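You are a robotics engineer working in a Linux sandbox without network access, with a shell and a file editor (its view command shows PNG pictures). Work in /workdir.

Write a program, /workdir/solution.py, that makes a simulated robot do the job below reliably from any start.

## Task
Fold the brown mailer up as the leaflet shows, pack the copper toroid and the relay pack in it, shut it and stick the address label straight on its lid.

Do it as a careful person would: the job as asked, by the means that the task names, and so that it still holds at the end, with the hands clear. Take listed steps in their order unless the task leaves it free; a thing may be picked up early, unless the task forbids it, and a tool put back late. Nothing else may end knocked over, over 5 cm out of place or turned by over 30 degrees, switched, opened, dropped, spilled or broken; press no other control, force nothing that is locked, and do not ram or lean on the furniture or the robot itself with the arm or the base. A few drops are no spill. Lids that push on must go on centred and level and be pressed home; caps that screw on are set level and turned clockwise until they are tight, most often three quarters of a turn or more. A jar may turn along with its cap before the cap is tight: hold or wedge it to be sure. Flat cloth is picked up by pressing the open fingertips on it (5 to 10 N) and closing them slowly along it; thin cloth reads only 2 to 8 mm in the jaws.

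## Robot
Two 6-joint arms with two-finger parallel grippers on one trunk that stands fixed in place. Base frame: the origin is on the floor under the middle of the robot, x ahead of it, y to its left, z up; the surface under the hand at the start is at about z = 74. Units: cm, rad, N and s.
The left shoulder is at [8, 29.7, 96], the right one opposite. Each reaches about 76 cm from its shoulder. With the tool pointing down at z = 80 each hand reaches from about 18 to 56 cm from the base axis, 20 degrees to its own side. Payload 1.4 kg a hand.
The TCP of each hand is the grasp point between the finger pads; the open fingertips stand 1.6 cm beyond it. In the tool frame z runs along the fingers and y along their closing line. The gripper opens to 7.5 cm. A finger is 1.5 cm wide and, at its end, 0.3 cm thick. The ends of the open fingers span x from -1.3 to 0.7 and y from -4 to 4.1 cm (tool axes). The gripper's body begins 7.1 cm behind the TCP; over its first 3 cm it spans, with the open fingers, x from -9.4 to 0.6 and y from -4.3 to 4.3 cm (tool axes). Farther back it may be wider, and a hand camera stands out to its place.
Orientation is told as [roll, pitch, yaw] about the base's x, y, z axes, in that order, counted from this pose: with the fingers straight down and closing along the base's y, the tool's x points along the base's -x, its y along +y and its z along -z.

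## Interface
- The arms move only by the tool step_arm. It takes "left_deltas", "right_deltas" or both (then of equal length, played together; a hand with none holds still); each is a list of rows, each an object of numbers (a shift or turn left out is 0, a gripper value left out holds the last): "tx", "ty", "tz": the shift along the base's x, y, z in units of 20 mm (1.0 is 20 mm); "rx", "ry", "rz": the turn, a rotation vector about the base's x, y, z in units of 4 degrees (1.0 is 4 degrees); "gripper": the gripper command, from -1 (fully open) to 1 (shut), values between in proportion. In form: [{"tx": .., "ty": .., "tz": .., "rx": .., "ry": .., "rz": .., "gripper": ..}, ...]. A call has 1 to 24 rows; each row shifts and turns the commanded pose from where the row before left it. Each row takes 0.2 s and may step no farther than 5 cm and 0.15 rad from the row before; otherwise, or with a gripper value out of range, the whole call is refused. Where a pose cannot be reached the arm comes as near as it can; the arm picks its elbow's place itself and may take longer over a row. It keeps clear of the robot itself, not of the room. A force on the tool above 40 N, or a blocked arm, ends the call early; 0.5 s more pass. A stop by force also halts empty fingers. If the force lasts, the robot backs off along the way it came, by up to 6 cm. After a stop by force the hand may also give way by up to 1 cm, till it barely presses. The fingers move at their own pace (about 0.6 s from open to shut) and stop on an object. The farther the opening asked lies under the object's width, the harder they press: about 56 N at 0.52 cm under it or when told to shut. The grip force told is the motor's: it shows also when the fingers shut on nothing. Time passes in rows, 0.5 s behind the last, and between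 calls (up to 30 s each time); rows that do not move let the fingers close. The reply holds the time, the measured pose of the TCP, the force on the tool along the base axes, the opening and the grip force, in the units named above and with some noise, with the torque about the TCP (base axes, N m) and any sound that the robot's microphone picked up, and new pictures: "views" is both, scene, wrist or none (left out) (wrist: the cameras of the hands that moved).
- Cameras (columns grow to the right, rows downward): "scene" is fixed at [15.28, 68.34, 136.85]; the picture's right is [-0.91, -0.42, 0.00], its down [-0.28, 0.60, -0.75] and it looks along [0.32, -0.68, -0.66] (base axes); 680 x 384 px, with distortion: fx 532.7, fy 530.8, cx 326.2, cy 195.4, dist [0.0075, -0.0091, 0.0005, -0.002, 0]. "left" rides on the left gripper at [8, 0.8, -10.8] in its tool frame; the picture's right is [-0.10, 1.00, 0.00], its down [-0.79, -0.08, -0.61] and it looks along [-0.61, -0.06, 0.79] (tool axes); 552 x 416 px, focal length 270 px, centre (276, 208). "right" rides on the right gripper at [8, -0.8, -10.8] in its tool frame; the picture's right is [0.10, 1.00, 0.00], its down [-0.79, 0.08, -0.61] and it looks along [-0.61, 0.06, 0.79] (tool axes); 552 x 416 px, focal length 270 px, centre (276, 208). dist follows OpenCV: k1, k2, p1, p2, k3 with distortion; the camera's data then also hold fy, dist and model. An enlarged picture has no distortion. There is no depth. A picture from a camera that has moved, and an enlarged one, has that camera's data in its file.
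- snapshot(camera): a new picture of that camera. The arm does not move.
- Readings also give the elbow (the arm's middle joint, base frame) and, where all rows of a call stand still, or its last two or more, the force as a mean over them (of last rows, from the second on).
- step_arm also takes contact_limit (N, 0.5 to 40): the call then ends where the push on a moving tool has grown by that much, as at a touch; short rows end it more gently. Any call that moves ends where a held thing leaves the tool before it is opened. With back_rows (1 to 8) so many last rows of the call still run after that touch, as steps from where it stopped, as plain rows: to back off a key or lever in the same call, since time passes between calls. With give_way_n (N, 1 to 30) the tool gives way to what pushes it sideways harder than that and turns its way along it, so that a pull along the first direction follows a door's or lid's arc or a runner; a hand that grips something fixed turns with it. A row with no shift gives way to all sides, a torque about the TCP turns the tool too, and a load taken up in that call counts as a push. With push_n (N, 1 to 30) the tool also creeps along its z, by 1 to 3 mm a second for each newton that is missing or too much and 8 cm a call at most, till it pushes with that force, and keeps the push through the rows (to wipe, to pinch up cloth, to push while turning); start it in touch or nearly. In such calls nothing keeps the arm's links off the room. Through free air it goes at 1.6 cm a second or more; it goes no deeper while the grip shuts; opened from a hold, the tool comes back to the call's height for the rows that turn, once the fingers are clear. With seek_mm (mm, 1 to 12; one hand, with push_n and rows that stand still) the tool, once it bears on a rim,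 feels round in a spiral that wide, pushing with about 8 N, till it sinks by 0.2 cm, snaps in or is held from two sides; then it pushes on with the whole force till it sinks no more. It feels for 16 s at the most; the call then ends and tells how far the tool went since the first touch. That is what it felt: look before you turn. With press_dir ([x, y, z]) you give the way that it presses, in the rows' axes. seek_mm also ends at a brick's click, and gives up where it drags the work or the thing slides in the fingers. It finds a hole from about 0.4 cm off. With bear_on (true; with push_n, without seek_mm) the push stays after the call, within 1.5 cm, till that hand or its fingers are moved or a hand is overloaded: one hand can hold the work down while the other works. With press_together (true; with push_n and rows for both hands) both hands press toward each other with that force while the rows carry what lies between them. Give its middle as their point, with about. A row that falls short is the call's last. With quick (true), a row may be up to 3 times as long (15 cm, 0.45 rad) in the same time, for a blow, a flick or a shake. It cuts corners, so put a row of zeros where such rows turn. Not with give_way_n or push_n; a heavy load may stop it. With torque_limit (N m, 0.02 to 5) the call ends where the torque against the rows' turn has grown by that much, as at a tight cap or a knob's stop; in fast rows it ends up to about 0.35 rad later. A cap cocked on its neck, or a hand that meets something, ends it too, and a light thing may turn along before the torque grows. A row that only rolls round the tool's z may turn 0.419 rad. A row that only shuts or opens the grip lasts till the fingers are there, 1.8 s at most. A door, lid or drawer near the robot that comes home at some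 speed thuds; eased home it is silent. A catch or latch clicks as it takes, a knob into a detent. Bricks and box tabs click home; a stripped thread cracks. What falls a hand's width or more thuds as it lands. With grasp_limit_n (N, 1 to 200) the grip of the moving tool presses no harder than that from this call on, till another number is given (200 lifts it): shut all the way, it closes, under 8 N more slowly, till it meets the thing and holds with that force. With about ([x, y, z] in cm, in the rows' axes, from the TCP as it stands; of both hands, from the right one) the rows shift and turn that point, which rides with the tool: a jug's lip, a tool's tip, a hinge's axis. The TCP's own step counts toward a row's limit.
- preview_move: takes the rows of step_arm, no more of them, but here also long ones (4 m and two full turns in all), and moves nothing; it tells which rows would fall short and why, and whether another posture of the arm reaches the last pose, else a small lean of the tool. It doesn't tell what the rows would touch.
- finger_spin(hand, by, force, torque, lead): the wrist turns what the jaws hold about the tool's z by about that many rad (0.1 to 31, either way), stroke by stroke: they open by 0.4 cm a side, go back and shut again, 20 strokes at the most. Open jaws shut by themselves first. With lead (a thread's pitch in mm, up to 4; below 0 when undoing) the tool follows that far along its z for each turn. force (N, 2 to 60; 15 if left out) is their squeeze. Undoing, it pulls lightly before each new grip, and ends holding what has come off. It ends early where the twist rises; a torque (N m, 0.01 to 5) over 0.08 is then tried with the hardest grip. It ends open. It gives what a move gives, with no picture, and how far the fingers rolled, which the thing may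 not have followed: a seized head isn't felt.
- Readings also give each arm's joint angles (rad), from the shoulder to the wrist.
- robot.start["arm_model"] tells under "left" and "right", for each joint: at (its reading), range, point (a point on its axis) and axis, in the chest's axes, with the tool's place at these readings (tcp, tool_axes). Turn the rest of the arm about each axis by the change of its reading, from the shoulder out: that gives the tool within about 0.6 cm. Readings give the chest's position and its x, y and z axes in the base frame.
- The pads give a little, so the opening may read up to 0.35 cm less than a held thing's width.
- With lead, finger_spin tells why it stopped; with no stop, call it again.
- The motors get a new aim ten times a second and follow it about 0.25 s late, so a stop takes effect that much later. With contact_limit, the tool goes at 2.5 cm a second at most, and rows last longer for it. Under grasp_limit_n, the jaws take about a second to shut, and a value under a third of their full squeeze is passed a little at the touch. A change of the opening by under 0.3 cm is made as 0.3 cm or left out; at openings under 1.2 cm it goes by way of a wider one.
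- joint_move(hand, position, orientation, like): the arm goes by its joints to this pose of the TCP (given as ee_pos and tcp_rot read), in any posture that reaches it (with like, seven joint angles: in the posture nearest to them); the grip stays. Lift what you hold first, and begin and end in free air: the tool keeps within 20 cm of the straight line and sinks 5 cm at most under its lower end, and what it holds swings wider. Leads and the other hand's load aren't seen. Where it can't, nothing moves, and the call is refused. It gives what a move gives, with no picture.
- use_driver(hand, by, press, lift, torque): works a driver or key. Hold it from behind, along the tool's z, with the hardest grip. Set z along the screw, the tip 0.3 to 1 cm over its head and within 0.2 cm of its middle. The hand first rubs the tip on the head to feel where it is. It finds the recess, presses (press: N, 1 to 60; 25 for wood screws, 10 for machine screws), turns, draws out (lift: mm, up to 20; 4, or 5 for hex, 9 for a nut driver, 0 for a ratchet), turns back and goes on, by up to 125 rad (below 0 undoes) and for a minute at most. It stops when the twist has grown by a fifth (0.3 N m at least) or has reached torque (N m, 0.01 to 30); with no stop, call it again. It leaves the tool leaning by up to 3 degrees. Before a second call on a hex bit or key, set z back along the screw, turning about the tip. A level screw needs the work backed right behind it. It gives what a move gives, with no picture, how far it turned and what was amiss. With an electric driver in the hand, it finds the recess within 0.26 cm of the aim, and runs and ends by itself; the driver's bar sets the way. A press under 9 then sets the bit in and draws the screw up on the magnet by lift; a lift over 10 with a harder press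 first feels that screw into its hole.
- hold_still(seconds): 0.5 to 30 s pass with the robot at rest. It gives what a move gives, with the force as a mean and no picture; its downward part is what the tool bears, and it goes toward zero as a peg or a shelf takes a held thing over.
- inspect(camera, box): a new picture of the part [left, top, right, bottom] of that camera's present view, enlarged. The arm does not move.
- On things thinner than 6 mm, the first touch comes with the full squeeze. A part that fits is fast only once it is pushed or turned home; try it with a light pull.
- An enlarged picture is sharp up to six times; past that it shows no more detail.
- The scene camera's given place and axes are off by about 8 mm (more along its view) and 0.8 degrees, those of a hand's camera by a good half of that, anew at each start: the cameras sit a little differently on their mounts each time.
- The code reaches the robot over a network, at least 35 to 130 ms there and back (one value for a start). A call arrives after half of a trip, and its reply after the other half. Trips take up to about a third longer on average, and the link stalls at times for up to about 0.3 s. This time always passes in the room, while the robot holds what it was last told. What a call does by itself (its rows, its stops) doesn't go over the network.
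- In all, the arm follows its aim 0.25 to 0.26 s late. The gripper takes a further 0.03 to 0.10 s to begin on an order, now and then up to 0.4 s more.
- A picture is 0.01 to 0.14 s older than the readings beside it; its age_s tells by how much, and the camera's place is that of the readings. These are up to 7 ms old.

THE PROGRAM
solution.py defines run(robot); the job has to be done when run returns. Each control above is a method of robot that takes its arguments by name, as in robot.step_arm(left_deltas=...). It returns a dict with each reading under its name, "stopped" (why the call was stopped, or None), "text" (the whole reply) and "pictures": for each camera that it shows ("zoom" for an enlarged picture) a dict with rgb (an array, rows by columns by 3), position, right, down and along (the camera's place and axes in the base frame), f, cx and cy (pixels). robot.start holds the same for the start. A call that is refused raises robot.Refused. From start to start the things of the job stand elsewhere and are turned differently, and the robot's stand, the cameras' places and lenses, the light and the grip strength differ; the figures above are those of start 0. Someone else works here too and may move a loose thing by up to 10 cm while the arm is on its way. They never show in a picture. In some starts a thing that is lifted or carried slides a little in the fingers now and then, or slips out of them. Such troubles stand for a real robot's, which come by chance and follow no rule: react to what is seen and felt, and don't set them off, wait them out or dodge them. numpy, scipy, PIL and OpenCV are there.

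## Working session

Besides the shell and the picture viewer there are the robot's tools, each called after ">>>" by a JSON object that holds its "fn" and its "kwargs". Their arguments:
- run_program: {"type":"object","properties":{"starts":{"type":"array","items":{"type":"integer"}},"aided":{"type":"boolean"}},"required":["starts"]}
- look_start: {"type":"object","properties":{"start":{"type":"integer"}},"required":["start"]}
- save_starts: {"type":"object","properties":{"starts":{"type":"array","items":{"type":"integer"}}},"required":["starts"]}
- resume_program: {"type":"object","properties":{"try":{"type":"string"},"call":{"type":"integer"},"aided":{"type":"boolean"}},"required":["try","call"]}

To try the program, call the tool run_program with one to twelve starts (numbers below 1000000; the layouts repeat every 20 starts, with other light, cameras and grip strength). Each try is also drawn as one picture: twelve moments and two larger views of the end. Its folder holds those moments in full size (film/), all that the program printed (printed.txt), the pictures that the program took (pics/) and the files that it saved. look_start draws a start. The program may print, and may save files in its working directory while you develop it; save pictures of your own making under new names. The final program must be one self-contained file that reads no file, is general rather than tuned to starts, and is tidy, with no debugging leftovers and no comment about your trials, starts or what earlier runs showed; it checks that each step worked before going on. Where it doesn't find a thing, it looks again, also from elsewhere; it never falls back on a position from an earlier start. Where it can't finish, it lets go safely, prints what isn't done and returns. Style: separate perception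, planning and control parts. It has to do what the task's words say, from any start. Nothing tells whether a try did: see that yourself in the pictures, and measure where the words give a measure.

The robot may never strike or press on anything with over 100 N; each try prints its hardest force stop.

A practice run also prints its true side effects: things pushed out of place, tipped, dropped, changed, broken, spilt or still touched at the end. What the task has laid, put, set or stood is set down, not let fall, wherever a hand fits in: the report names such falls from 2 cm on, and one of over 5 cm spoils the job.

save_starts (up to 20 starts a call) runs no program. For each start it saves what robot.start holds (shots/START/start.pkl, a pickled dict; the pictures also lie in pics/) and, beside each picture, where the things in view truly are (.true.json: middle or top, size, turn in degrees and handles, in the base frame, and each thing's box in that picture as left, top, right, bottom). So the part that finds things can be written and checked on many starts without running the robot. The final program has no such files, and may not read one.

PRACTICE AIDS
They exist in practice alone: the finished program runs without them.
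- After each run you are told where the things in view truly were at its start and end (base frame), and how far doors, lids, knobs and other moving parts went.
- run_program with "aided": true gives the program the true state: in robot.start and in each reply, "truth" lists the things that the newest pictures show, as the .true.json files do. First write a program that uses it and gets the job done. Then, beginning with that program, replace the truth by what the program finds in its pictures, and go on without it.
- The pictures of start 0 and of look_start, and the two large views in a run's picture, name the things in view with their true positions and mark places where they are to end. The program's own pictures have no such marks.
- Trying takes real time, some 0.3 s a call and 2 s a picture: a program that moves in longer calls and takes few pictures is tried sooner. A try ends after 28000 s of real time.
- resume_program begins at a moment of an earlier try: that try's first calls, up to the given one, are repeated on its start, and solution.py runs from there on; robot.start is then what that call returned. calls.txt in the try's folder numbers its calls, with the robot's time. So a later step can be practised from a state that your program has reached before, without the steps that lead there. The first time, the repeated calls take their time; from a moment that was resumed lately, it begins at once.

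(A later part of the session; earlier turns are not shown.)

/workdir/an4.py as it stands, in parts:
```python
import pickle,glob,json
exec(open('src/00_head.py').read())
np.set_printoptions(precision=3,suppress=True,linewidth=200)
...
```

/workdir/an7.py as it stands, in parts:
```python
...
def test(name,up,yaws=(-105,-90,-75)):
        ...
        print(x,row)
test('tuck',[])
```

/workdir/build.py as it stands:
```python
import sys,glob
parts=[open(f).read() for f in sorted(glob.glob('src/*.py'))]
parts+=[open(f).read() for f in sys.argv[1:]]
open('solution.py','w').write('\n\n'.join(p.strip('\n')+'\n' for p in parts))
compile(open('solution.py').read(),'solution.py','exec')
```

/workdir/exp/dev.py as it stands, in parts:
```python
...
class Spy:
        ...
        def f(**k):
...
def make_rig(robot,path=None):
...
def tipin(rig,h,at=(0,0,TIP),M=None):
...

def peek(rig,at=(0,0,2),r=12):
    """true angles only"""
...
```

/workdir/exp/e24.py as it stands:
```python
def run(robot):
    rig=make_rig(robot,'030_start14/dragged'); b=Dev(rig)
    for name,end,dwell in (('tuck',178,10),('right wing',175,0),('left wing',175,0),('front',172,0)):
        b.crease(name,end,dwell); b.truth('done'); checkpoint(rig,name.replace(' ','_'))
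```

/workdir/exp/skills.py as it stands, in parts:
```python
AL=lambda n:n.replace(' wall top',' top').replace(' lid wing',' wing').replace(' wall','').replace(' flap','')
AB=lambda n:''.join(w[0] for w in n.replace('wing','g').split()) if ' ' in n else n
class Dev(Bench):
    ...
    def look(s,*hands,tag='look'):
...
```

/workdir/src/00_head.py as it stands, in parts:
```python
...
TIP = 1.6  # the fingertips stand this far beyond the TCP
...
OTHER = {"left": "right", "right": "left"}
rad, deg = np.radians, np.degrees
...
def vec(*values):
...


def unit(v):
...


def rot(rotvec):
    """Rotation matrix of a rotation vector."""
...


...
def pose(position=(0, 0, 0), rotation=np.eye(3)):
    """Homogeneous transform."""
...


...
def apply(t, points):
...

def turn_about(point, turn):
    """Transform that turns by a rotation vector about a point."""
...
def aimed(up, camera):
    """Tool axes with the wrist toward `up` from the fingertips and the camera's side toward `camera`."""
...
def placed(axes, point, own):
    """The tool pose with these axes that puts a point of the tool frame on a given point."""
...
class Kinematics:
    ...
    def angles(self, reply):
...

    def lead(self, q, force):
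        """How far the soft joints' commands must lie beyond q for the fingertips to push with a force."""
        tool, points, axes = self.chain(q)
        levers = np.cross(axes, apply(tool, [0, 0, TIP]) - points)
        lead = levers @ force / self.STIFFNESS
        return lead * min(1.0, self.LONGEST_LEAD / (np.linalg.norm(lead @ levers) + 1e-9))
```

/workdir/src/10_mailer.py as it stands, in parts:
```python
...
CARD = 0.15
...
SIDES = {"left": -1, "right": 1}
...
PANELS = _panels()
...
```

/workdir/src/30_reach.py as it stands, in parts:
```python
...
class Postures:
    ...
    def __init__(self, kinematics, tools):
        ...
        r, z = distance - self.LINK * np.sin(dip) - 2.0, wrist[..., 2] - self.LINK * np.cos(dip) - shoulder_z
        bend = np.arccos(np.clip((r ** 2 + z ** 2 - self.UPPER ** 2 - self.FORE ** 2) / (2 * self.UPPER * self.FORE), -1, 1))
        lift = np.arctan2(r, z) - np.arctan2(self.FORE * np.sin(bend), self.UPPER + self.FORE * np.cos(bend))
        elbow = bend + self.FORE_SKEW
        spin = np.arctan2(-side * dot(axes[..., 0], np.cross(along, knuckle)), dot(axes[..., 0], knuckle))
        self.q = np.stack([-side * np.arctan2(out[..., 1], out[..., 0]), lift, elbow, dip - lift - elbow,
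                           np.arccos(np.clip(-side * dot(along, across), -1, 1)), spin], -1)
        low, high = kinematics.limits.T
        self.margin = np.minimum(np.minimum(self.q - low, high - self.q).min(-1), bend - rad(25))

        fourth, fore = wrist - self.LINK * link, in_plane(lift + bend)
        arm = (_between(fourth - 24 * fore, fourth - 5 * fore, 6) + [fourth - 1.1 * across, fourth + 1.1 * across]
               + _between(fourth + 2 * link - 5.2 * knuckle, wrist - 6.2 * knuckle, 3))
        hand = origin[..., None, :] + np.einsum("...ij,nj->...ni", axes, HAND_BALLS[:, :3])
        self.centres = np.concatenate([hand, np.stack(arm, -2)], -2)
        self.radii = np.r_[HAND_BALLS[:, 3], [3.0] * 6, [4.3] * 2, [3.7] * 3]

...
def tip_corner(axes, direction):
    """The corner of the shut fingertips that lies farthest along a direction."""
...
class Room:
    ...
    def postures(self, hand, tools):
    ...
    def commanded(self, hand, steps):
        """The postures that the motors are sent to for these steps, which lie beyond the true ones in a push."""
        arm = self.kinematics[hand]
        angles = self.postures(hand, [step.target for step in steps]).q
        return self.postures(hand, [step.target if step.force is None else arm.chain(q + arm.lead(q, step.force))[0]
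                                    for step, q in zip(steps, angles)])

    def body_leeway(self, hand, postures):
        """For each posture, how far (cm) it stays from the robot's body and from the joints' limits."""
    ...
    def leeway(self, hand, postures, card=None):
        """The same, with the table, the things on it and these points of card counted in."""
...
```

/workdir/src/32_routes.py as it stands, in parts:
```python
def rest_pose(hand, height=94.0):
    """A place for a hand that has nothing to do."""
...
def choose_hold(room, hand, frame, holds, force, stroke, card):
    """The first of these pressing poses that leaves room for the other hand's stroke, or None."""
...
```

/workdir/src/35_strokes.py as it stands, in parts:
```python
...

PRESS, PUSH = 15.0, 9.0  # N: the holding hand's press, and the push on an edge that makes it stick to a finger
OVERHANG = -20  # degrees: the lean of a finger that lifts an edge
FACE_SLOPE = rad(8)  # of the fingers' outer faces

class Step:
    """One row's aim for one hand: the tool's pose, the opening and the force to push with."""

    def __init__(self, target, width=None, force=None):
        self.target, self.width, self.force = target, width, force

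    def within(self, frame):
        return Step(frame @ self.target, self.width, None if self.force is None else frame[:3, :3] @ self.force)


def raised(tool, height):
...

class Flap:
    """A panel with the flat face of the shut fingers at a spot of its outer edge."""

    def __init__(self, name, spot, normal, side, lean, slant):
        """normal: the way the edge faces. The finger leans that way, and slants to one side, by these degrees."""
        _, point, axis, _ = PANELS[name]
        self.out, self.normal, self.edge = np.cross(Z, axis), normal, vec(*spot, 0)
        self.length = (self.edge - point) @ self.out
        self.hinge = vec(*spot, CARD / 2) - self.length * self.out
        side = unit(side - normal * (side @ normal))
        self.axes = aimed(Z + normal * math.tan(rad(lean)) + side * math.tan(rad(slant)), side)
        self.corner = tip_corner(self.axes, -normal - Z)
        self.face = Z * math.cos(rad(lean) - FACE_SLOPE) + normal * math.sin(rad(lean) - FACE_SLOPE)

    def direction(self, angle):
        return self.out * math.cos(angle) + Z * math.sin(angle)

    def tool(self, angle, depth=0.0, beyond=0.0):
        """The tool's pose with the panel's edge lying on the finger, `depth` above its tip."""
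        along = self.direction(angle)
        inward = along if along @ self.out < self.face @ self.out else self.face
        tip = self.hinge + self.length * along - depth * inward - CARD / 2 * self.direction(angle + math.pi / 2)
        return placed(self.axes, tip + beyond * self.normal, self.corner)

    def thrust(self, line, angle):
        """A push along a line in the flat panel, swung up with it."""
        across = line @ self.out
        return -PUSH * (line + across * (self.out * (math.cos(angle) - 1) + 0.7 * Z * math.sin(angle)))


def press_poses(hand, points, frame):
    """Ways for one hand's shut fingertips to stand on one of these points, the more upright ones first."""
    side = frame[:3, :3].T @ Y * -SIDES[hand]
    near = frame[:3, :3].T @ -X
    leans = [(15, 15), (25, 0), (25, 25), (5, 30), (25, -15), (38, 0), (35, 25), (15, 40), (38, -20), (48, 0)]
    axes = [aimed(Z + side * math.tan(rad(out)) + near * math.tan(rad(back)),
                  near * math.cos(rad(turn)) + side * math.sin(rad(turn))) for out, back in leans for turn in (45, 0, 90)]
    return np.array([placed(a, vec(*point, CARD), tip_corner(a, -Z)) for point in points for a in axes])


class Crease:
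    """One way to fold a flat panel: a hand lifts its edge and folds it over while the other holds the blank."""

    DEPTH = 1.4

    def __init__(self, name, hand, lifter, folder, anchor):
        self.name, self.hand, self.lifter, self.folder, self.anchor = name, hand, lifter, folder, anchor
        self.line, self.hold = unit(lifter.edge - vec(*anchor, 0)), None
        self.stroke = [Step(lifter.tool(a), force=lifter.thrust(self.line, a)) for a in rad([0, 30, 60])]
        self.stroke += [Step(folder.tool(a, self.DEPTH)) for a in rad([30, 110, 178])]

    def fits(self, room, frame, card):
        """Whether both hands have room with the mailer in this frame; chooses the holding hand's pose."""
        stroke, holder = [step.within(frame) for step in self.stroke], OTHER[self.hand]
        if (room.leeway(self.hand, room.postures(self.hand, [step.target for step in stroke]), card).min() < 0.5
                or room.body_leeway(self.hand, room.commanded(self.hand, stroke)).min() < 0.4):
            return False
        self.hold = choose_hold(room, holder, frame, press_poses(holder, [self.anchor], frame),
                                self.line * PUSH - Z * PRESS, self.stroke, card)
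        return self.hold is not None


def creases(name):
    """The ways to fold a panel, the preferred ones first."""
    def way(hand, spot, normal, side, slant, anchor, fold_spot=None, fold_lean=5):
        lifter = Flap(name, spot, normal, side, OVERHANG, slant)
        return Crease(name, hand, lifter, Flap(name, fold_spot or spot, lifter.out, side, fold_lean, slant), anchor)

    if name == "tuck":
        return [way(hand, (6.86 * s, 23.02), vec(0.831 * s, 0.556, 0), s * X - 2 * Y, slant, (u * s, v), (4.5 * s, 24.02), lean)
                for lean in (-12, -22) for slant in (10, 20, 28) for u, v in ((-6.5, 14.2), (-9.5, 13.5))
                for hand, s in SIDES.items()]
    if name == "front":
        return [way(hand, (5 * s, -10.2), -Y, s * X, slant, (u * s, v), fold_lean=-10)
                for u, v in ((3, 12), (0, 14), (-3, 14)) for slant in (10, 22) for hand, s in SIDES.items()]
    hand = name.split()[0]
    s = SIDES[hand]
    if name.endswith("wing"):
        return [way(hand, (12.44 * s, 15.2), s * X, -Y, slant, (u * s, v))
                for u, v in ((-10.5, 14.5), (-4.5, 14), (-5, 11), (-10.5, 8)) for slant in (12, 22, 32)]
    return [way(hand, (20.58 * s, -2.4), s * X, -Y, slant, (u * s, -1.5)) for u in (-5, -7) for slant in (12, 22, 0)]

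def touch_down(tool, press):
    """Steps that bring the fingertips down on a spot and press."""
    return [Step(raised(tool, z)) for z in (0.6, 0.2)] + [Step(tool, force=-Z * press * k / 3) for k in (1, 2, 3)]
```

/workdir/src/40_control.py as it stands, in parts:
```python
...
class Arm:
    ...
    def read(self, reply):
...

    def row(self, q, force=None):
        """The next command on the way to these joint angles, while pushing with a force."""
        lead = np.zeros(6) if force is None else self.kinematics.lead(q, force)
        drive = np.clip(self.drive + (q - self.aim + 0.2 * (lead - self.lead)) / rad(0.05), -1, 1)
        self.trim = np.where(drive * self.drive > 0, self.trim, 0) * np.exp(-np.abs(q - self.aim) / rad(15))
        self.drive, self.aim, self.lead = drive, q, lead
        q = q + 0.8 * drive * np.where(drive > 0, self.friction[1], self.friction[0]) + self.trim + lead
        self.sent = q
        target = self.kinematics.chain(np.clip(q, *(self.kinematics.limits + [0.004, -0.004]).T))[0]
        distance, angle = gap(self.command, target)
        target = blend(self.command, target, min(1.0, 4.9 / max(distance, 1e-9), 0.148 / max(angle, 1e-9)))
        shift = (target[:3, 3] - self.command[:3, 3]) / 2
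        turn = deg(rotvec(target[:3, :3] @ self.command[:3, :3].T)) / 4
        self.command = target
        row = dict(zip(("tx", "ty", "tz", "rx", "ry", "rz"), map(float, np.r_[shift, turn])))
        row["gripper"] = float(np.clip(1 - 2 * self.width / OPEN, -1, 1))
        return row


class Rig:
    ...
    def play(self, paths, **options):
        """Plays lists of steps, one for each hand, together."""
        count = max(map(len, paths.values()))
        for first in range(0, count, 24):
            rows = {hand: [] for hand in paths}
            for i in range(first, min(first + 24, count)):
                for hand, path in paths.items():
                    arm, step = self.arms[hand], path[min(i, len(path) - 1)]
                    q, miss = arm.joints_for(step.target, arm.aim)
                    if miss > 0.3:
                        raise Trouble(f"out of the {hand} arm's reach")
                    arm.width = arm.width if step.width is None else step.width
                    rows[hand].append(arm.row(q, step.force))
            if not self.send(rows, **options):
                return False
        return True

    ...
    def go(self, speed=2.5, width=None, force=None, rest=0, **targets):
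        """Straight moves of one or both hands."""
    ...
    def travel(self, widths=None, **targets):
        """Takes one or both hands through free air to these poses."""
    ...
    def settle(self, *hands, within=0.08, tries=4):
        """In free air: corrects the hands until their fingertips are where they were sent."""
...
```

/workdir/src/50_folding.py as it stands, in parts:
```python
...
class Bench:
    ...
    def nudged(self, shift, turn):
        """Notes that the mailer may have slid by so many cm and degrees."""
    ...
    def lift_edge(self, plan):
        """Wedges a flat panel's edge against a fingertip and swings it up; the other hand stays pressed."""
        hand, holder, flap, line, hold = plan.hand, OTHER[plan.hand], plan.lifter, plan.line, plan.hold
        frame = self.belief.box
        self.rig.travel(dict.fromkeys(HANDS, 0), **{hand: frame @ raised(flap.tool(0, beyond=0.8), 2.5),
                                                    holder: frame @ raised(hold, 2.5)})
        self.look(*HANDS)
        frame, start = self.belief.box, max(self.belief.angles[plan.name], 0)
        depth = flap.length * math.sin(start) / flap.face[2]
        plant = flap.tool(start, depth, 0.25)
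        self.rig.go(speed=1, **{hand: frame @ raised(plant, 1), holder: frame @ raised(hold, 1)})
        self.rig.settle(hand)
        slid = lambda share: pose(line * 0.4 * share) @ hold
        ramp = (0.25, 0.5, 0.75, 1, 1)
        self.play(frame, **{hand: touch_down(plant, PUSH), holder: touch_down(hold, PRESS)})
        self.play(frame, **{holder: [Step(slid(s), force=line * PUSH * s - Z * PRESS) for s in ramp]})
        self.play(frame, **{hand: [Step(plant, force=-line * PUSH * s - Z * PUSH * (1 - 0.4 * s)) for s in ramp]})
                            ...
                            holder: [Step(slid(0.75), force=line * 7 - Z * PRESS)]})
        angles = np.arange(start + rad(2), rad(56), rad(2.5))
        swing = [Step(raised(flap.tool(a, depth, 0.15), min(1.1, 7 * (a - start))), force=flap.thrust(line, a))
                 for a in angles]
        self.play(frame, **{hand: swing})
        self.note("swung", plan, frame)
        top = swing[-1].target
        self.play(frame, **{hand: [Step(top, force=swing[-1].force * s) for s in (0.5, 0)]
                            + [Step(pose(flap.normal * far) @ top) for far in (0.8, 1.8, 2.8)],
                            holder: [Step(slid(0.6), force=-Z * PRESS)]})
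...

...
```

```bash
cd /workdir && python3 - <<'EOF'
s=open('src/35_strokes.py').read()
a=s.index('class Flap:'); b=s.index('def press_poses')
s=s[:a]+'''class Flap:
    """A panel with the flat face of the shut fingers at a spot of its outer edge."""

    def __init__(self, name, spot, side, slant, leans):
        """The finger slants to one side by some degrees; leans gives its outward lean for some panel angles."""
        _, point, axis, _ = PANELS[name]
        self.out, self.edge = np.cross(Z, axis), vec(*spot, 0)
        self.length = (self.edge - point) @ self.out
        self.hinge = vec(*spot, CARD / 2) - self.length * self.out
        self.side, self.slant, self.leans = side, rad(slant), rad(list(leans.items())).T
        self.corner = tip_corner(self.axes(0), -self.out - Z)

    def axes(self, angle):
        return aimed(Z + self.out * math.tan(np.interp(angle, *self.leans)) + self.side * math.tan(self.slant), self.side)

    def direction(self, angle):
        return self.out * math.cos(angle) + Z * math.sin(angle)

    def tool(self, angle, depth=0.0, beyond=0.0):
        """The tool's pose with the panel's edge lying on the finger, `depth` above its tip."""
        face = math.pi / 2 - np.interp(angle, *self.leans) + FACE_SLOPE
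        tip = (self.hinge + self.length * self.direction(angle) - depth * self.direction(max(angle, face))
               - CARD / 2 * self.direction(angle + math.pi / 2))
        return placed(self.axes(angle), tip + beyond * self.out, self.corner)

    def thrust(self, line, angle):
        """A push along a line in the flat panel, swung up with it."""
        across = line @ self.out
        return -PUSH * (line + across * (self.out * (math.cos(angle) - 1) + 0.7 * Z * math.sin(angle)))


'''+s[b:]
a=s.index('class Crease:'); b=s.index('def touch_down')
s=s[:a]+'''class Crease:
    """One way to fold a flat panel: a hand lifts its edge and folds it over while the other holds the blank."""

    DEPTH = 1.4
    OFF_LINE = 4.0  # the push may miss the holding finger by this much before the blank spins

    def __init__(self, name, hand, spot, side, slant, anchor, leans=(-5, -22, 5)):
        self.name, self.hand, self.anchor, self.hold = name, hand, anchor, None
        self.lifter = Flap(name, spot, side, slant, {0: leans[0], 25: leans[1]})
        self.folder = Flap(name, spot, side, slant, {0: leans[2]})
        way = self.lifter.edge - vec(*anchor, 0)
        self.line = unit(way - side * np.clip(way @ side, -self.OFF_LINE, self.OFF_LINE))
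        self.stroke = [Step(self.lifter.tool(a), force=self.lifter.thrust(self.line, a)) for a in rad([0, 25, 55])]
        self.stroke += [Step(self.folder.tool(a, self.DEPTH)) for a in rad([30, 110, 178])]

    def fits(self, room, frame, card):
        """Whether both hands have room with the mailer in this frame; chooses the holding hand's pose."""
        stroke, holder = [step.within(frame) for step in self.stroke], OTHER[self.hand]
        if (room.leeway(self.hand, room.postures(self.hand, [step.target for step in stroke]), card).min() < 0.5
                or room.body_leeway(self.hand, room.commanded(self.hand, stroke)).min() < 0.4):
            return False
        self.hold = choose_hold(room, holder, frame, press_poses(holder, [self.anchor], frame),
                                self.line * PUSH - Z * PRESS, self.stroke, card)
        return self.hold is not None


def creases(name):
    """The ways to fold a panel, the preferred ones first."""
    if name == "tuck":
        return [Crease(name, hand, (4.2 * s, 24.02), s * X, slant, (u * s, 12), leans)
                for leans in ((-8, -22, -8), (-16, -24, -18)) for slant in (12, 22, 30) for u in (-3, -5)
                for hand, s in SIDES.items()]
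    if name == "front":
        return [Crease(name, hand, (5.5 * s, -10.2), s * X, slant, (u * s, 2.6), (-5, -22, -10))
                for slant in (12, 22, 30) for u in (-2, -4) for hand, s in SIDES.items()]
    hand = name.split()[0]
    s = SIDES[hand]
    if name.endswith("wing"):
        return [Crease(name, hand, (12.44 * s, 15.2), -Y, slant, (u * s, v))
                for u, v in ((-10.5, 14), (-5, 11.5), (-10.5, 8)) for slant in (12, 22, 32)]
    return [Crease(name, hand, (20.58 * s, -2.4), -Y, slant, (u * s, -1.5)) for u in (-5, -7) for slant in (12, 22, 0)]


'''+s[b:]
s=s.replace("OVERHANG = -20  # degrees: the lean of a finger that lifts an edge\n","").replace("PRESS, PUSH = 15.0, 9.0","PRESS, PUSH = 22.0, 9.0")
open('src/35_strokes.py','w').write(s)
s=open('src/50_folding.py').read()
s=s.replace("depth = flap.length * math.sin(start) / flap.face[2]","depth = flap.length * math.sin(start)").replace("flap.normal * far","flap.out * far")
open('src/50_folding.py','w').write(s)
s=open('src/30_reach.py').read()
s=s.replace("bend - rad(25)","bend - rad(33)")
open('src/30_reach.py','w').write(s)
s=open('an7.py').read()
s=s.replace("test('tuck',[])","test('tuck',[]); test('right wing',['tuck']); test('left wing',['tuck','right wing']); test('front',['tuck','right wing','left wing'])")
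open('an7.py','w').write(s)
EOF
time python3 an7.py; python3 build.py exp/dev.py exp/skills.py exp/e24.py
```

```text
tuck
29   1  1  1  1  1  1  1  1  2  |  1  1  1  1  0  0  0  0  0  |  3  0  0  0  0  0  0  0  0  |
32   1  1  1  1  1  1  5  5  4  |  1  1  1  5  8  4  0  0  0  |  5  4  4  0  0  0  0  0  0  |
35   1  1  1  1  5  5  9  9 16  |  5  5  9 17 16 16  8  4  4  | 17  8  8  4  4  0  0  0  0  |
38   5  5  5  9  9  9 21 21  .  | 15 17 21  .  .  . 20 16 14  |  . 20 20  8  8  8  4  4  4  |
41  17 17 17 21 21  .  .  .  .  |  .  .  .  .  .  .  .  .  .  |  .  .  .  . 20 20 16 16 16  |
right wing
29   1  1  1  1  1  1  1  1  1  |  1  1  1  1  1  1  1  2  2  |  1  1  1  1  1  1  1  2  .  |
32   1  1  1  1  1  1  1  1  2  |  1  1  1  1  1  1  1  2  .  |  1  1  1  1  1  1  2  2  .  |
35   1  1  1  1  1  1  1  2  .  |  1  1  1  1  1  2  2  .  .  |  1  1  1  1  1  2  2  .  .  |
38   1  1  1  1  1  2  2  .  .  |  1  1  1  1  2  2  .  .  .  |  1  1  1  2  2  2  .  .  .  |
41   1  1  1  1  2  2  .  .  .  |  1  1  2  2  2  .  .  .  .  |  1  2  2  2  .  .  .  .  .  |
left wing
29   .  5  4  4  4  4  4  4  4  |  8  5  4  4  4  4  4  4  4  |  4  4  4  4  4  4  4  4  4  |
32   .  5  5  4  4  4  4  4  4  |  .  5  4  4  4  4  4  4  4  |  8  4  4  4  4  4  4  4  4  |
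35   .  .  5  5  4  4  4  4  4  |  .  .  5  5  4  4  4  4  4  |  .  8  4  4  4  4  4  4  4  |
38   .  .  .  5  5  5  4  4  4  |  .  .  .  5  5  4  4  4  4  |  .  .  8  8  4  4  4  4  4  |
41   .  .  .  .  .  5  5  5  4  |  .  .  .  .  5  5  5  4  4  |  .  .  .  8  5  4  4  4  4  |
front
29   .  .  .  .  .  .  .  .  .  |  .  .  .  .  .  .  .  .  .  |  .  .  .  .  .  .  .  .  .  |
32   2  2  2  2  2  2  2  2  2  |  0  0  0  0  0  0  0  0  0  |  3  3  3  3  3  3  3  3  3  |
35   1  1  1  1  1  1  1  1  1  |  0  0  0  0  0  0  0  0  0  |  0  0  0  0  0  0  0  0  0  |
38   1  1  1  1  1  1  1  1  1  |  0  0  0  0  0  0  0  0  0  |  0  0  0  0  0  0  0  0  0  |
41   1  1  1  1  1  1  1  1  2  |  1  1  0  0  0  0  0  0  0  |  3  0  0  0  0  0  0  0  0  |
real	0m13.339s
user	0m11.472s
sys	0m1.899s
```

>>> {"fn": "resume_program", "kwargs": {"try": "030_start14", "call": 36, "aided": true}}

```text
start 14: the program crashed; ended at 96 s after 26 calls; force stops 1, the hardest at 40 N; side effects: order lid is still touched; picture: runs/047_start14/film.png
truly, at the start (base frame, cm): brown mailer middle [38.2, 2.4, 74.1], turned -85.0 degrees; copper toroid middle [48.5, 26.3, 74.8], turned 20.0 degrees; brown mailer inside top [38.6, 2.4, 74.3], turned -85.0 degrees; relay pack middle [32.5, 27.2, 74.8], turned -124.0 degrees; address label middle [57.9, -29.0, 81.6], turned -109.0 degrees; brown mailer left wall top middle [36.9, 17.1, 74.1], turned to -0.0 degrees (shut 90.0, open 0.0); brown mailer left inner wall middle [36.7, 20.1, 74.1], turned to -0.0 degrees (shut 90.0, open 0.0); brown mailer left outer wall middle [37.2, 14.0, 74.1], turned to -0.0 degrees (shut 90.0, open 0.0); brown mailer right front ear middle [32.0, -8.7, 74.1], turned to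 -0.0 degrees (shut 90.0, open 0.0); brown mailer left front ear middle [30.2, 12.1, 74.1], turned to -0.0 degrees (shut 90.0, open 0.0); brown mailer front wall middle [31.0, 1.7, 74.1], turned to 0.0 degrees (shut 90.0, open 0.0); brown mailer left back ear middle [44.5, 13.4, 74.1], turned to 0.0 degrees (shut 90.0, open 0.0); brown mailer right outer wall middle [39.3, -9.2, 74.1], turned to -0.0 degrees (shut 90.0, open 0.0); brown mailer right wall top middle [39.5, -12.4, 74.1], turned to -0.0 degrees (shut 90.0, open 0.0); brown mailer right inner wall middle [39.8, -15.4, 74.1], turned to -0.0 degrees (shut 90.0, open 0.0); brown mailer left lid wing middle [51.8, 13.3, 74.1], turned to 0.0 degrees (shut 90.0, open 0.0)
truly, at the end (base frame, cm): brown mailer middle [34.2, -0.5, 74.2], turned -99.0 degrees; copper toroid middle [48.5, 26.3, 74.8], turned 20.0 degrees; brown mailer inside top [34.6, -0.5, 74.3], turned -99.0 degrees; relay pack middle [32.5, 27.2, 74.8], turned -124.0 degrees; address label middle [57.9, -29.0, 81.6], turned -109.0 degrees; brown mailer lid middle [48.5, -2.8, 74.1], turned to 0.1 degrees (shut 90.0, open 0.0); brown mailer tuck flap middle [55.3, -4.0, 74.2], turned to 0.1 degrees (shut 90.0, open 0.0); brown mailer back wall middle [41.4, -1.7, 74.2], turned to -0.1 degrees (shut 90.0, open 0.0); brown mailer left lid wing middle [50.1, 6.7, 74.2], turned to 0.3 degrees (shut 90.0, open 0.0); brown mailer left back ear middle [43.0, 8.7, 74.2], turned to 0.2 degrees (shut 90.0, open 0.0); brown mailer right lid wing middle [46.9, -12.4, 74.2], turned to 0.2 degrees (shut 90.0, open 0.0); brown mailer left outer wall middle [36.1, 11.0, 74.2], turned to 0.0 degrees (shut 90.0, open 0.0); brown mailer right back ear middle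 [39.6, -12.0, 74.2], turned to 0.2 degrees (shut 90.0, open 0.0); brown mailer left wall top middle [36.6, 14.1, 74.2], turned to 0.2 degrees (shut 90.0, open 0.0); brown mailer left inner wall middle [37.1, 17.1, 74.2], turned to -0.0 degrees (shut 90.0, open 0.0); brown mailer front wall middle [27.0, 0.7, 74.2], turned to 0.1 degrees (shut 90.0, open 0.0)
truly, parts that move: brown mailer left wall top turns from 90 (shut) to 0 (open) degrees: -0 at the start, -0 to 0.2 on the way, 0.2 at the end; brown mailer left inner wall turns from 90 (shut) to 0 (open) degrees: -0 at the start, -0 to -0 on the way, -0 at the end; brown mailer left outer wall turns from 90 (shut) to 0 (open) degrees: -0 at the start, -0 to -0 on the way, 0 at the end; brown mailer right front ear turns from 90 (shut) to 0 (open) degrees: -0 at the start, -0 to 0.1 on the way, 0.1 at the end; brown mailer left front ear turns from 90 (shut) to 0 (open) degrees: -0 at the start, -0 to -0 on the way, 0 at the end; brown mailer front wall turns from 90 (shut) to 0 (open) degrees: 0 at the start, 0 to 0.1 on the way, 0.1 at the end; brown mailer left back ear turns from 90 (shut) to 0 (open) degrees: 0 at the start, 0 to 0.2 on the way, 0.2 at the end; brown mailer right outer wall turns from 90 (shut) to 0 (open) degrees: -0 at the start, -0 to 0.1 on the way, 0.1 at the end
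1 look n 138 box 34.18 -1.22 -96.0 true [34.3, -1.1, 74.2] -96.0 0  t 67.8
   swung tuck right tip r 2.69/5.14 angle 166 true 0.0 hold [-2.72 11.48  0.32]
2 look n 62 box 33.88 -0.73 -98.7 true [34.2, -0.4, 74.2] -99.0 0 tuck=0/-1 t 85.9
3 look n 139 box 34.07 -0.53 -99.2 true [34.2, -0.5, 74.2] -99.0 0  t 89.0
   [62] stopped in row 5 (right hand): the force on the tool passed its limit at 40 N (the readings are from after the stop); the commanded pose is now the measured one
stopped: stopped in row 5 (right hand): the force on the tool passed its limit at 40 N (the readings are from after the stop); the commanded pose is now the measured one
Traceback (most recent call last):
  File "solution.py", line 1228, in run
    b.crease(name,end,dwell); b.truth('done'); checkpoint(rig,name.replace(' ','_'))
    ~~~~~~~~^^^^^^^^^^^^^^^^
  File "solution.py", line 1095, in crease
    self.lift_edge(plan)
    ~~~~~~~~~~~~~~^^^^^^
  File "solution.py", line 1044, in lift_edge
    self.play(frame, **{hand: touch_down(plant, PUSH), holder: touch_down(hold, PRESS)})
    ~~~~~~~~~^^^^^^^^^^^^^^^^^^^^^^^^^^^^^^^^^^^^^^^^^^^^^^^^^^^^^^^^^^^^^^^^^^^^^^^^^^^
  File "solution.py", line 1014, in play
    raise Trouble("a hand was stopped")
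<run_path>.Trouble: a hand was stopped
```

```bash
cd /workdir && python3 - <<'EOF'
s=open('src/00_head.py').read()
s=s.replace("def lead(self, q, force):","def lead(self, q, force, at=(0, 0, TIP)):").replace("levers = np.cross(axes, apply(tool, [0, 0, TIP]) - points)","levers = np.cross(axes, apply(tool, at) - points)")
open('src/00_head.py','w').write(s)
s=open('src/35_strokes.py').read()
s=s.replace('''the opening and the force to push with."""

    def __init__(self, target, width=None, force=None):
        self.target, self.width, self.force = target, width, force''','''the opening, and a force to push with at a point of the tool."""

    def __init__(self, target, width=None, force=None, at=(0, 0, TIP)):
        self.target, self.width, self.force, self.at = target, width, force, at''').replace("else frame[:3, :3] @ self.force)","else frame[:3, :3] @ self.force, self.at)")
open('src/35_strokes.py','w').write(s)
s=open('src/40_control.py').read()
s=s.replace("def row(self, q, force=None):","def row(self, q, force=None, at=None):").replace("self.kinematics.lead(q, force)","self.kinematics.lead(q, force, at)").replace("arm.row(q, step.force)","arm.row(q, step.force, step.at)")
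open('src/40_control.py','w').write(s)
s=open('src/30_reach.py').read()
s=s.replace("arm.lead(q, step.force)","arm.lead(q, step.force, step.at)")
open('src/30_reach.py','w').write(s)
EOF
cat > exp/e27.py <<'EOF'
def pinch(b,name,hand,spot,side,slant=0,grip=15,top=30,bias=.03,press=15,lean=0):
    rig=b.rig; arm=rig.arms[hand]; _,pt,ax,_=PANELS[name]; out=np.cross(Z,ax); edge=vec(*spot,0); L=(edge-pt)@out; H=edge-L*out
    R0=aimed(Z+side*math.tan(rad(slant)),side); sg=np.sign(R0[:,1]@out); cx=.45 if slant>0 else 0
    A=vec(cx,sg*3.73,TIP); Bp=vec(cx,-sg*3.8,TIP)
    R=rot(-ax*(CARD+bias)/7.5)@R0; T0=placed(R,edge+out*.3,A); F=rig.belief.box
    rig.travel({hand:7.5},**{hand:F@raised(T0,2.5)}); b.look(hand); F=rig.belief.box
    rig.go(speed=1,**{hand:F@raised(T0,.7)}); rig.settle(hand,within=.04,tries=6); print('settle',arm.miss)
    def log(tag):
        T=peek(rig,H,10); w=arm.opening
        print('  ',tag,'A',tipin(rig,hand,(cx,sg*w/2,TIP),F),'B',tipin(rig,hand,(cx,-sg*w/2,TIP),F),'w',w,rig.reply[hand+'_finger_force'],rig.reply[hand+'_wrist_force'],{AB(AL(n)):v for n,v in T.items() if abs(v)>.7})
    b.play(F,**{hand:[Step(raised(T0,z)) for z in(.4,.1)]+[Step(T0,force=-Z*press*s,at=(cx,0,TIP)) for s in(.3,.6,1,1)]}); log('down')
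    rig.play({hand:[Step(T0,0,-Z*press,(cx,0,TIP)).within(F)]*4},grasp_limit_n=grip); log('closed')
    pb=apply(T0,Bp)
    for t0 in range(0,top,6):
        b.play(F,**{hand:[Step(turn_about(pb,ax*rad(t0+2*k))@T0,0,-Z*press,Bp) for k in(1,2,3)]}); log('roll %d'%(t0+6))
        if arm.opening<3: break
    T=turn_about(pb,ax*rad(t0+6))@T0
    rig.play({hand:[Step(T,7.5,-Z*press*s,Bp).within(F) for s in(1,1,.5,0)]+[Step(raised(T,z),7.5).within(F) for z in(.5,1.5,3)]},grasp_limit_n=200); log('free')
    b.nudged(.5,2); b.look(hand)
def run(robot):
    rig=make_rig(robot,'030_start14/dragged'); b=Dev(rig)
    rig.travel(left=rest_pose('left'),right=rest_pose('right'))
    pinch(b,'front','right',(4,-10.2),X,0,top=24)
    pinch(b,'right wing','right',(12.44,15.3),-Y,15)
    pinch(b,'right inner','right',(20.58,-2.3),-Y,0)
EOF
python3 build.py exp/dev.py exp/skills.py exp/e27.py
```

```text
(no output)
```

>>> {"fn": "resume_program", "kwargs": {"try": "030_start14", "call": 36, "aided": true}}

```text
start 14: the program ran to its end; ended at 147 s after 73 calls; force stops 0; side effects: none; picture: runs/048_start14/film.png
truly, at the start (base frame, cm): brown mailer middle [38.2, 2.4, 74.1], turned -85.0 degrees; copper toroid middle [48.5, 26.3, 74.8], turned 20.0 degrees; brown mailer inside top [38.6, 2.4, 74.3], turned -85.0 degrees; relay pack middle [32.5, 27.2, 74.8], turned -124.0 degrees; address label middle [57.9, -29.0, 81.6], turned -109.0 degrees; brown mailer left wall top middle [36.9, 17.1, 74.1], turned to -0.0 degrees (shut 90.0, open 0.0); brown mailer left inner wall middle [36.7, 20.1, 74.1], turned to -0.0 degrees (shut 90.0, open 0.0); brown mailer left outer wall middle [37.2, 14.0, 74.1], turned to -0.0 degrees (shut 90.0, open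 0.0); brown mailer right front ear middle [32.0, -8.7, 74.1], turned to -0.0 degrees (shut 90.0, open 0.0); brown mailer left front ear middle [30.2, 12.1, 74.1], turned to -0.0 degrees (shut 90.0, open 0.0); brown mailer front wall middle [31.0, 1.7, 74.1], turned to 0.0 degrees (shut 90.0, open 0.0); brown mailer left back ear middle [44.5, 13.4, 74.1], turned to 0.0 degrees (shut 90.0, open 0.0); brown mailer right outer wall middle [39.3, -9.2, 74.1], turned to -0.0 degrees (shut 90.0, open 0.0); brown mailer right wall top middle [39.5, -12.4, 74.1], turned to -0.0 degrees (shut 90.0, open 0.0); brown mailer right inner wall middle [39.8, -15.4, 74.1], turned to -0.0 degrees (shut 90.0, open 0.0); brown mailer left lid wing middle [51.8, 13.3, 74.1], turned to 0.0 degrees (shut 90.0, open 0.0)
truly, at the end (base frame, cm): brown mailer middle [33.2, -0.5, 74.2], turned -96.0 degrees; copper toroid middle [48.5, 26.3, 74.8], turned 20.0 degrees; brown mailer inside top [33.6, -0.5, 74.3], turned -96.0 degrees; relay pack middle [32.5, 27.2, 74.8], turned -124.0 degrees; brown mailer right inner wall middle [31.5, -18.2, 74.6], turned to 9.3 degrees (shut 90.0, open 0.0); brown mailer right wall top middle [31.8, -15.2, 74.2], turned to -0.4 degrees (shut 90.0, open 0.0); brown mailer right outer wall middle [32.1, -12.1, 74.2], turned to 0.0 degrees (shut 90.0, open 0.0); brown mailer right front ear middle [25.1, -10.2, 74.2], turned to 0.1 degrees (shut 90.0, open 0.0); brown mailer right back ear middle [39.4, -11.6, 74.2], turned to 0.3 degrees (shut 90.0, open 0.0); brown mailer front wall middle [26.0, 0.2, 74.2], turned to 0.1 degrees (shut 90.0, open 0.0); brown mailer right lid wing middle [46.7, -11.5, 74.2], turned to 1.3 degrees (shut 90.0, open 0.0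); brown mailer back wall middle [40.6, -1.2, 74.2], turned to -0.0 degrees (shut 90.0, open 0.0); brown mailer left inner wall middle [35.0, 17.3, 74.2], turned to -0.0 degrees (shut 90.0, open 0.0); brown mailer lid middle [47.7, -1.9, 74.2], turned to 0.0 degrees (shut 90.0, open 0.0); brown mailer left wall top middle [34.7, 14.2, 74.2], turned to 0.2 degrees (shut 90.0, open 0.0); brown mailer left outer wall middle [34.4, 11.1, 74.2], turned to 0.0 degrees (shut 90.0, open 0.0)
truly, parts that move: brown mailer left wall top turns from 90 (shut) to 0 (open) degrees: -0 at the start, -0 to 0.2 on the way, 0.2 at the end; brown mailer left inner wall turns from 90 (shut) to 0 (open) degrees: -0 at the start, -0 to -0 on the way, -0 at the end; brown mailer left outer wall turns from 90 (shut) to 0 (open) degrees: -0 at the start, -0 to 0.1 on the way, 0 at the end; brown mailer right front ear turns from 90 (shut) to 0 (open) degrees: -0 at the start, -0 to 0.1 on the way, 0.1 at the end; brown mailer left front ear turns from 90 (shut) to 0 (open) degrees: -0 at the start, -0 to -0 on the way, 0 at the end; brown mailer front wall turns from 90 (shut) to 0 (open) degrees: 0 at the start, 0 to 7.7 on the way, 0.1 at the end; brown mailer left back ear turns from 90 (shut) to 0 (open) degrees: 0 at the start, 0 to 0.1 on the way, 0.1 at the end; brown mailer right outer wall turns from 90 (shut) to 0 (open) degrees: -0 at the start, -0.2 to 0.1 on the way, 0 at the end
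22] w 7.48 0.0 [-0.4, 0.9, 18.6] {}
   closed A [  3.98 -10.28  -0.05] B [ 3.98 -3.18  0.21] w 7.1 13.4 [-0.6, -0.3, 19.1] {}
   roll 6 A [  4.03 -10.28   0.65] B [ 4.01 -3.21  0.16] w 7.08 11.7 [-5.4, -1.8, 15.5] {'front': 7.7}
   roll 12 A [ 3.93 -9.34  1.21] B [ 3.91 -3.57  0.21] w 5.86 0.0 [-3.0, -2.8, 14.6] {}
   roll 18 A [ 3.83 -7.75  1.24] B [ 3.82 -3.91  0.26] w 3.97 0.1 [-3.5, -2.8, 14.4] {}
   roll 24 A [ 3.71 -6.16  0.85] B [ 3.69 -4.52  0.27] w 1.74 0.0 [-4.5, -3.0, 12.1] {}
   free A [  3.69 -10.42   5.72] B [ 3.68 -3.55  2.7 ] w 7.51 0.0 [-1.3, 0.5, -3.4] {}
2 look n 37 box 33.21 -1.00 -95.6 true [33.4, -0.9, 74.2] -96.0 0  t 93.7
3 look n 56 box 33.18 -1.02 -95.6 true [33.4, -0.9, 74.2] -96.0 0  t 97.6
settle 0.16433316989896515
   down A [12.85 15.19 -0.08] B [ 5.37 15.18  0.07] w 7.48 0.2 [3.8, 0.1, 17.0] {}
   closed A [12.48 15.17 -0.1 ] B [ 5.58 15.16  0.06] w 6.9 9.4 [1.8, -0.4, 17.0] {}
   roll 6 A [12.41 15.14  0.72] B [ 6.41 15.14  0.12] w 6.03 7.6 [-2.1, -3.2, 16.9] {'rg': 10.3}
   roll 12 A [11.83 15.18  1.09] B [ 7.58 15.17  0.13] w 4.35 0.0 [-4.2, -4.6, 13.3] {'rg': 1.2}
   roll 18 A [10.09 15.17  0.82] B [ 8.1  15.15  0.17] w 2.09 0.0 [-4.9, -3.6, 14.1] {'rg': 1.2}
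   free A [12.93 15.46  4.83] B [ 5.85 15.41  2.49] w 7.45 0.1 [0.1, -1.4, -3.8] {'rg': 1.3}
4 look n 39 box 32.85 -0.86 -95.1 true [33.2, -0.8, 74.2] -95.0 0 rg=1/0 t 119.8
5 look n 113 box 32.86 -0.89 -95.2 true [33.2, -0.8, 74.2] -95.0 0 rg=1/0 t 122.1
settle 0.07794820526970413
   down A [20.93 -2.25  0.06] B [13.48 -2.2   0.21] w 7.45 0.0 [-0.2, -2.6, 21.3] {'rt': 0.9, 'rg': 1.3}
   closed A [20.46 -2.24  0.03] B [13.56 -2.21  0.23] w 6.9 15.3 [2.1, -3.0, 20.6] {'rt': 1.0, 'rg': 1.3}
   roll 6 A [20.46 -2.33  0.7 ] B [13.67 -2.3   0.2 ] w 6.81 11.0 [-2.0, -3.3, 17.1] {'ri': 4.2, 'rt': 4.1, 'rg': 1.3}
   roll 12 A [20.16 -2.24  1.43] B [14.45 -2.22  0.26] w 5.83 4.6 [1.1, -0.6, 12.5] {'ri': 8.1, 'rt': 7.5, 'rg': 1.3}
   roll 18 A [19.79 -2.22  1.86] B [15.04 -2.22  0.33] w 4.99 15.4 [-1.4, -4.2, 13.9] {'ri': 19.7, 'rt': 1.4, 'rg': 1.3}
   roll 24 A [19.52 -2.2   2.3 ] B [14.94 -2.19  0.32] w 4.99 14.7 [-2.2, -5.0, 14.0] {'ri': 25.3, 'rt': 1.4, 'rg': 1.3}
   roll 30 A [19.18 -2.17  2.73] B [14.85 -2.16  0.32] w 4.96 13.5 [-2.5, -5.6, 13.2] {'ri': 31.4, 'rt': 1.4, 'rg': 1.3}
   free A [20.04 -1.95  6.56] B [13.54 -1.98  2.92] w 7.45 0.1 [-0.4, 0.7, -3.2] {'ri': 9.3, 'rg': 1.3}
6 look n 51 box 32.82 -0.55 -95.3 true [33.2, -0.5, 74.2] -96.0 0 ri=9/8 rg=1/0 t 146.9
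```

```bash
cd /workdir && python3 - <<'EOF'
s=open('exp/e27.py').read()
s=s[:s.index('def run')]+'''def run(robot):
    rig=make_rig(robot,'030_start14/dragged'); b=Dev(rig)
    rig.travel(left=rest_pose('left'),right=rest_pose('right'))
    pinch(b,'front','right',(4,-10.2),X,0,top=24,press=26,grip=13)
    pinch(b,'right wing','right',(12.44,15.3),-Y,15,press=26,grip=13)
    pinch(b,'right back ear','right',(12.66,6.9),-Y,0,press=26,grip=9)
'''
s=s.replace("print('  ',tag,'A',tipin(rig,hand,(cx,sg*w/2,TIP),F),'B',tipin(rig,hand,(cx,-sg*w/2,TIP),F),'w',w,rig.reply[hand+'_finger_force'],rig.reply[hand+'_wrist_force'],","f=lambda p:'%.2f,%.2f'%((p-H)@out,p[2]); print('  ',tag,'A',f(tipin(rig,hand,(cx,sg*w/2,TIP),F)),'B',f(tipin(rig,hand,(cx,-sg*w/2,TIP),F)),'w',w,rig.reply[hand+'_finger_force'],rig.reply[hand+'_wrist_force'][2],")
open('exp/e27.py','w').write(s)
EOF
python3 build.py exp/dev.py exp/skills.py exp/e27.py
```

```text
(no output)
```

>>> {"fn": "resume_program", "kwargs": {"try": "030_start14", "call": 36, "aided": true}}

```text
start 14: the program ran to its end; ended at 149 s after 77 calls; force stops 0; side effects: none; picture: runs/049_start14/film.png
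truly, at the start (base frame, cm): brown mailer middle [38.2, 2.4, 74.1], turned -85.0 degrees; copper toroid middle [48.5, 26.3, 74.8], turned 20.0 degrees; brown mailer inside top [38.6, 2.4, 74.3], turned -85.0 degrees; relay pack middle [32.5, 27.2, 74.8], turned -124.0 degrees; address label middle [57.9, -29.0, 81.6], turned -109.0 degrees; brown mailer left wall top middle [36.9, 17.1, 74.1], turned to -0.0 degrees (shut 90.0, open 0.0); brown mailer left inner wall middle [36.7, 20.1, 74.1], turned to -0.0 degrees (shut 90.0, open 0.0); brown mailer left outer wall middle [37.2, 14.0, 74.1], turned to -0.0 degrees (shut 90.0, open 0.0); brown mailer right front ear middle [32.0, -8.7, 74.1], turned to -0.0 degrees (shut 90.0, open 0.0); brown mailer left front ear middle [30.2, 12.1, 74.1], turned to -0.0 degrees (shut 90.0, open 0.0); brown mailer front wall middle [31.0, 1.7, 74.1], turned to 0.0 degrees (shut 90.0, open 0.0); brown mailer left back ear middle [44.5, 13.4, 74.1], turned to 0.0 degrees (shut 90.0, open 0.0); brown mailer right outer wall middle [39.3, -9.2, 74.1], turned to -0.0 degrees (shut 90.0, open 0.0); brown mailer right wall top middle [39.5, -12.4, 74.1], turned to -0.0 degrees (shut 90.0, open 0.0); brown mailer right inner wall middle [39.8, -15.4, 74.1], turned to -0.0 degrees (shut 90.0, open 0.0); brown mailer left lid wing middle [51.8, 13.3, 74.1], turned to 0.0 degrees (shut 90.0, open 0.0)
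truly, at the end (base frame, cm): brown mailer middle [34.0, -0.5, 74.2], turned -94.0 degrees; copper toroid middle [48.5, 26.3, 74.8], turned 20.0 degrees; brown mailer inside top [34.4, -0.6, 74.3], turned -94.0 degrees; relay pack middle [32.5, 27.2, 74.8], turned -124.0 degrees; address label middle [57.9, -29.0, 81.6], turned -109.0 degrees; brown mailer right back ear middle [40.5, -11.3, 74.8], turned to 19.2 degrees (shut 90.0, open 0.0); brown mailer right lid wing middle [47.9, -11.1, 74.5], turned to 9.1 degrees (shut 90.0, open 0.0); brown mailer right outer wall middle [33.3, -12.2, 74.2], turned to 0.3 degrees (shut 90.0, open 0.0); brown mailer back wall middle [41.3, -1.0, 74.1], turned to 0.1 degrees (shut 90.0, open 0.0); brown mailer right wall top middle [33.1, -15.3, 74.2], turned to 0.1 degrees (shut 90.0, open 0.0); brown mailer right inner wall middle [32.9, -18.3, 74.2], turned to -0.0 degrees (shut 90.0, open 0.0); brown mailer lid middle [48.5, -1.4, 74.2], turned to 0.3 degrees (shut 90.0, open 0.0); brown mailer right front ear middle [26.2, -10.5, 74.6], turned to 0.1 degrees (shut 90.0, open 0.0); brown mailer tuck flap middle [55.3, -1.9, 74.2], turned to 0.5 degrees (shut 90.0, open 0.0); brown mailer front wall middle [26.7, -0.1, 74.6], turned to 9.2 degrees (shut 90.0, open 0.0); brown mailer left back ear middle [41.8, 9.4, 74.2], turned to 0.1 degrees (shut 90.0, open 0.0)
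truly, parts that move: brown mailer left wall top turns from 90 (shut) to 0 (open) degrees: -0 at the start, -0 to 0.2 on the way, 0.2 at the end; brown mailer left inner wall turns from 90 (shut) to 0 (open) degrees: -0 at the start, -0 to -0 on the way, -0 at the end; brown mailer left outer wall turns from 90 (shut) to 0 (open) degrees: -0 at the start, -0 to -0 on the way, 0 at the end; brown mailer right front ear turns from 90 (shut) to 0 (open) degrees: -0 at the start, -0 to 0.1 on the way, 0.1 at the end; brown mailer left front ear turns from 90 (shut) to 0 (open) degrees: -0 at the start, -0 to -0 on the way, 0 at the end; brown mailer front wall turns from 90 (shut) to 0 (open) degrees: 0 at the start, 0 to 31.2 on the way, 9.2 at the end; brown mailer left back ear turns from 90 (shut) to 0 (open) degrees: 0 at the start, 0 to 0.1 on the way, 0.1 at the end; brown mailer right outer wall turns from 90 (shut) to 0 (open) degrees: -0 at the start, -0 to 0.3 on the way, 0.3 at the end
1 look n 42 box 34.19 -1.25 -96.1 true [34.3, -1.1, 74.2] -96.0 0  t 70.0
settle 0.040288343819571866
   down A 6.04,-0.25 B -1.43,0.04 w 7.48 0.0 28.7 {}
   closed A 5.78,-0.32 B -1.37,0.02 w 7.16 15.7 28.1 {}
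   roll 6 A 5.85,0.45 B -1.27,0.02 w 7.13 13.7 26.7 {'front': 7.7}
   roll 12 A 5.64,1.15 B -1.35,0.03 w 7.08 11.0 26.6 {'front': 15.1}
   roll 18 A 5.30,1.92 B -1.41,0.06 w 6.96 14.1 26.2 {'front': 23.7}
   roll 24 A 4.93,2.50 B -1.49,0.05 w 6.87 8.7 26.5 {'front': 31.2}
   free A 5.47,5.64 B -1.42,2.81 w 7.45 0.0 -3.2 {'front': 9.2}
2 look n 41 box 33.98 -1.14 -96.1 true [34.3, -1.1, 74.2] -96.0 0 front=9/9 t 92.8
3 look n 53 box 34.07 -1.19 -95.8 true [34.3, -1.1, 74.2] -96.0 0  t 96.7
settle 0.05942003817386161
   down A 5.33,-0.15 B -2.12,-0.05 w 7.45 0.1 20.5 {}
   closed A 4.82,-0.19 B -1.99,-0.04 w 6.81 11.6 20.9 {}
   roll 6 A 4.79,0.50 B -1.98,-0.01 w 6.79 9.7 17.1 {'rg': 8.6}
   roll 12 A 4.50,1.24 B -1.43,0.02 w 6.06 7.8 18.5 {'rg': 18.3}
   roll 18 A 4.18,1.63 B -0.54,0.02 w 4.99 6.4 20.5 {'rg': 24.9}
   roll 24 A 3.93,1.90 B 0.10,0.11 w 4.23 17.2 20.2 {'rg': 28.4}
   roll 30 A 3.56,2.26 B -0.07,0.10 w 4.23 16.6 20.8 {'rg': 34.4}
   free A 4.55,6.22 B -1.94,2.43 w 7.51 0.0 -3.0 {'rg': 9.0}
4 look n 32 box 33.84 -0.81 -93.5 true [34.0, -0.8, 74.2] -94.0 0 rg=9/8 t 121.6
5 look n 92 box 33.83 -0.91 -93.5 true [34.0, -0.8, 74.2] -94.0 0 front=9/9 rg=9/8 t 123.5
settle 0.07229758682679507
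   down A 4.62,-0.28 B -2.86,-0.14 w 7.48 0.0 28.1 {'rg': 9.0, 'front': 9.2}
   closed A 4.30,-0.36 B -2.75,-0.19 w 7.05 10.4 27.7 {'rg': 9.0, 'front': 9.2}
   roll 6 A 4.18,0.41 B -2.83,-0.07 w 7.02 8.5 26.1 {'rbe': 10.0, 'rg': 9.0, 'front': 9.2}
   roll 12 A 3.90,1.11 B -2.67,-0.06 w 6.67 6.4 26.4 {'rbe': 20.4, 'rg': 9.1, 'front': 9.2}
   roll 18 A 3.48,1.72 B -2.59,-0.05 w 6.32 5.8 26.1 {'rbe': 30.4, 'rg': 9.1, 'front': 9.2}
   roll 24 A 3.06,2.18 B -2.21,-0.04 w 5.71 7.7 25.7 {'rbe': 39.0, 'rg': 9.1, 'front': 9.2}
   roll 30 A 2.52,2.41 B -1.94,-0.07 w 5.1 5.9 25.6 {'rbe': 44.7, 'rg': 9.1, 'front': 9.2}
   free A 3.97,6.26 B -2.52,2.53 w 7.48 0.0 -4.1 {'rbe': 19.2, 'rg': 9.1, 'front': 9.2}
6 look n 114 box 33.77 -0.52 -93.4 true [34.0, -0.5, 74.2] -94.0 0 front=9/9 rbe=19/18 rg=9/8 t 149.2
```

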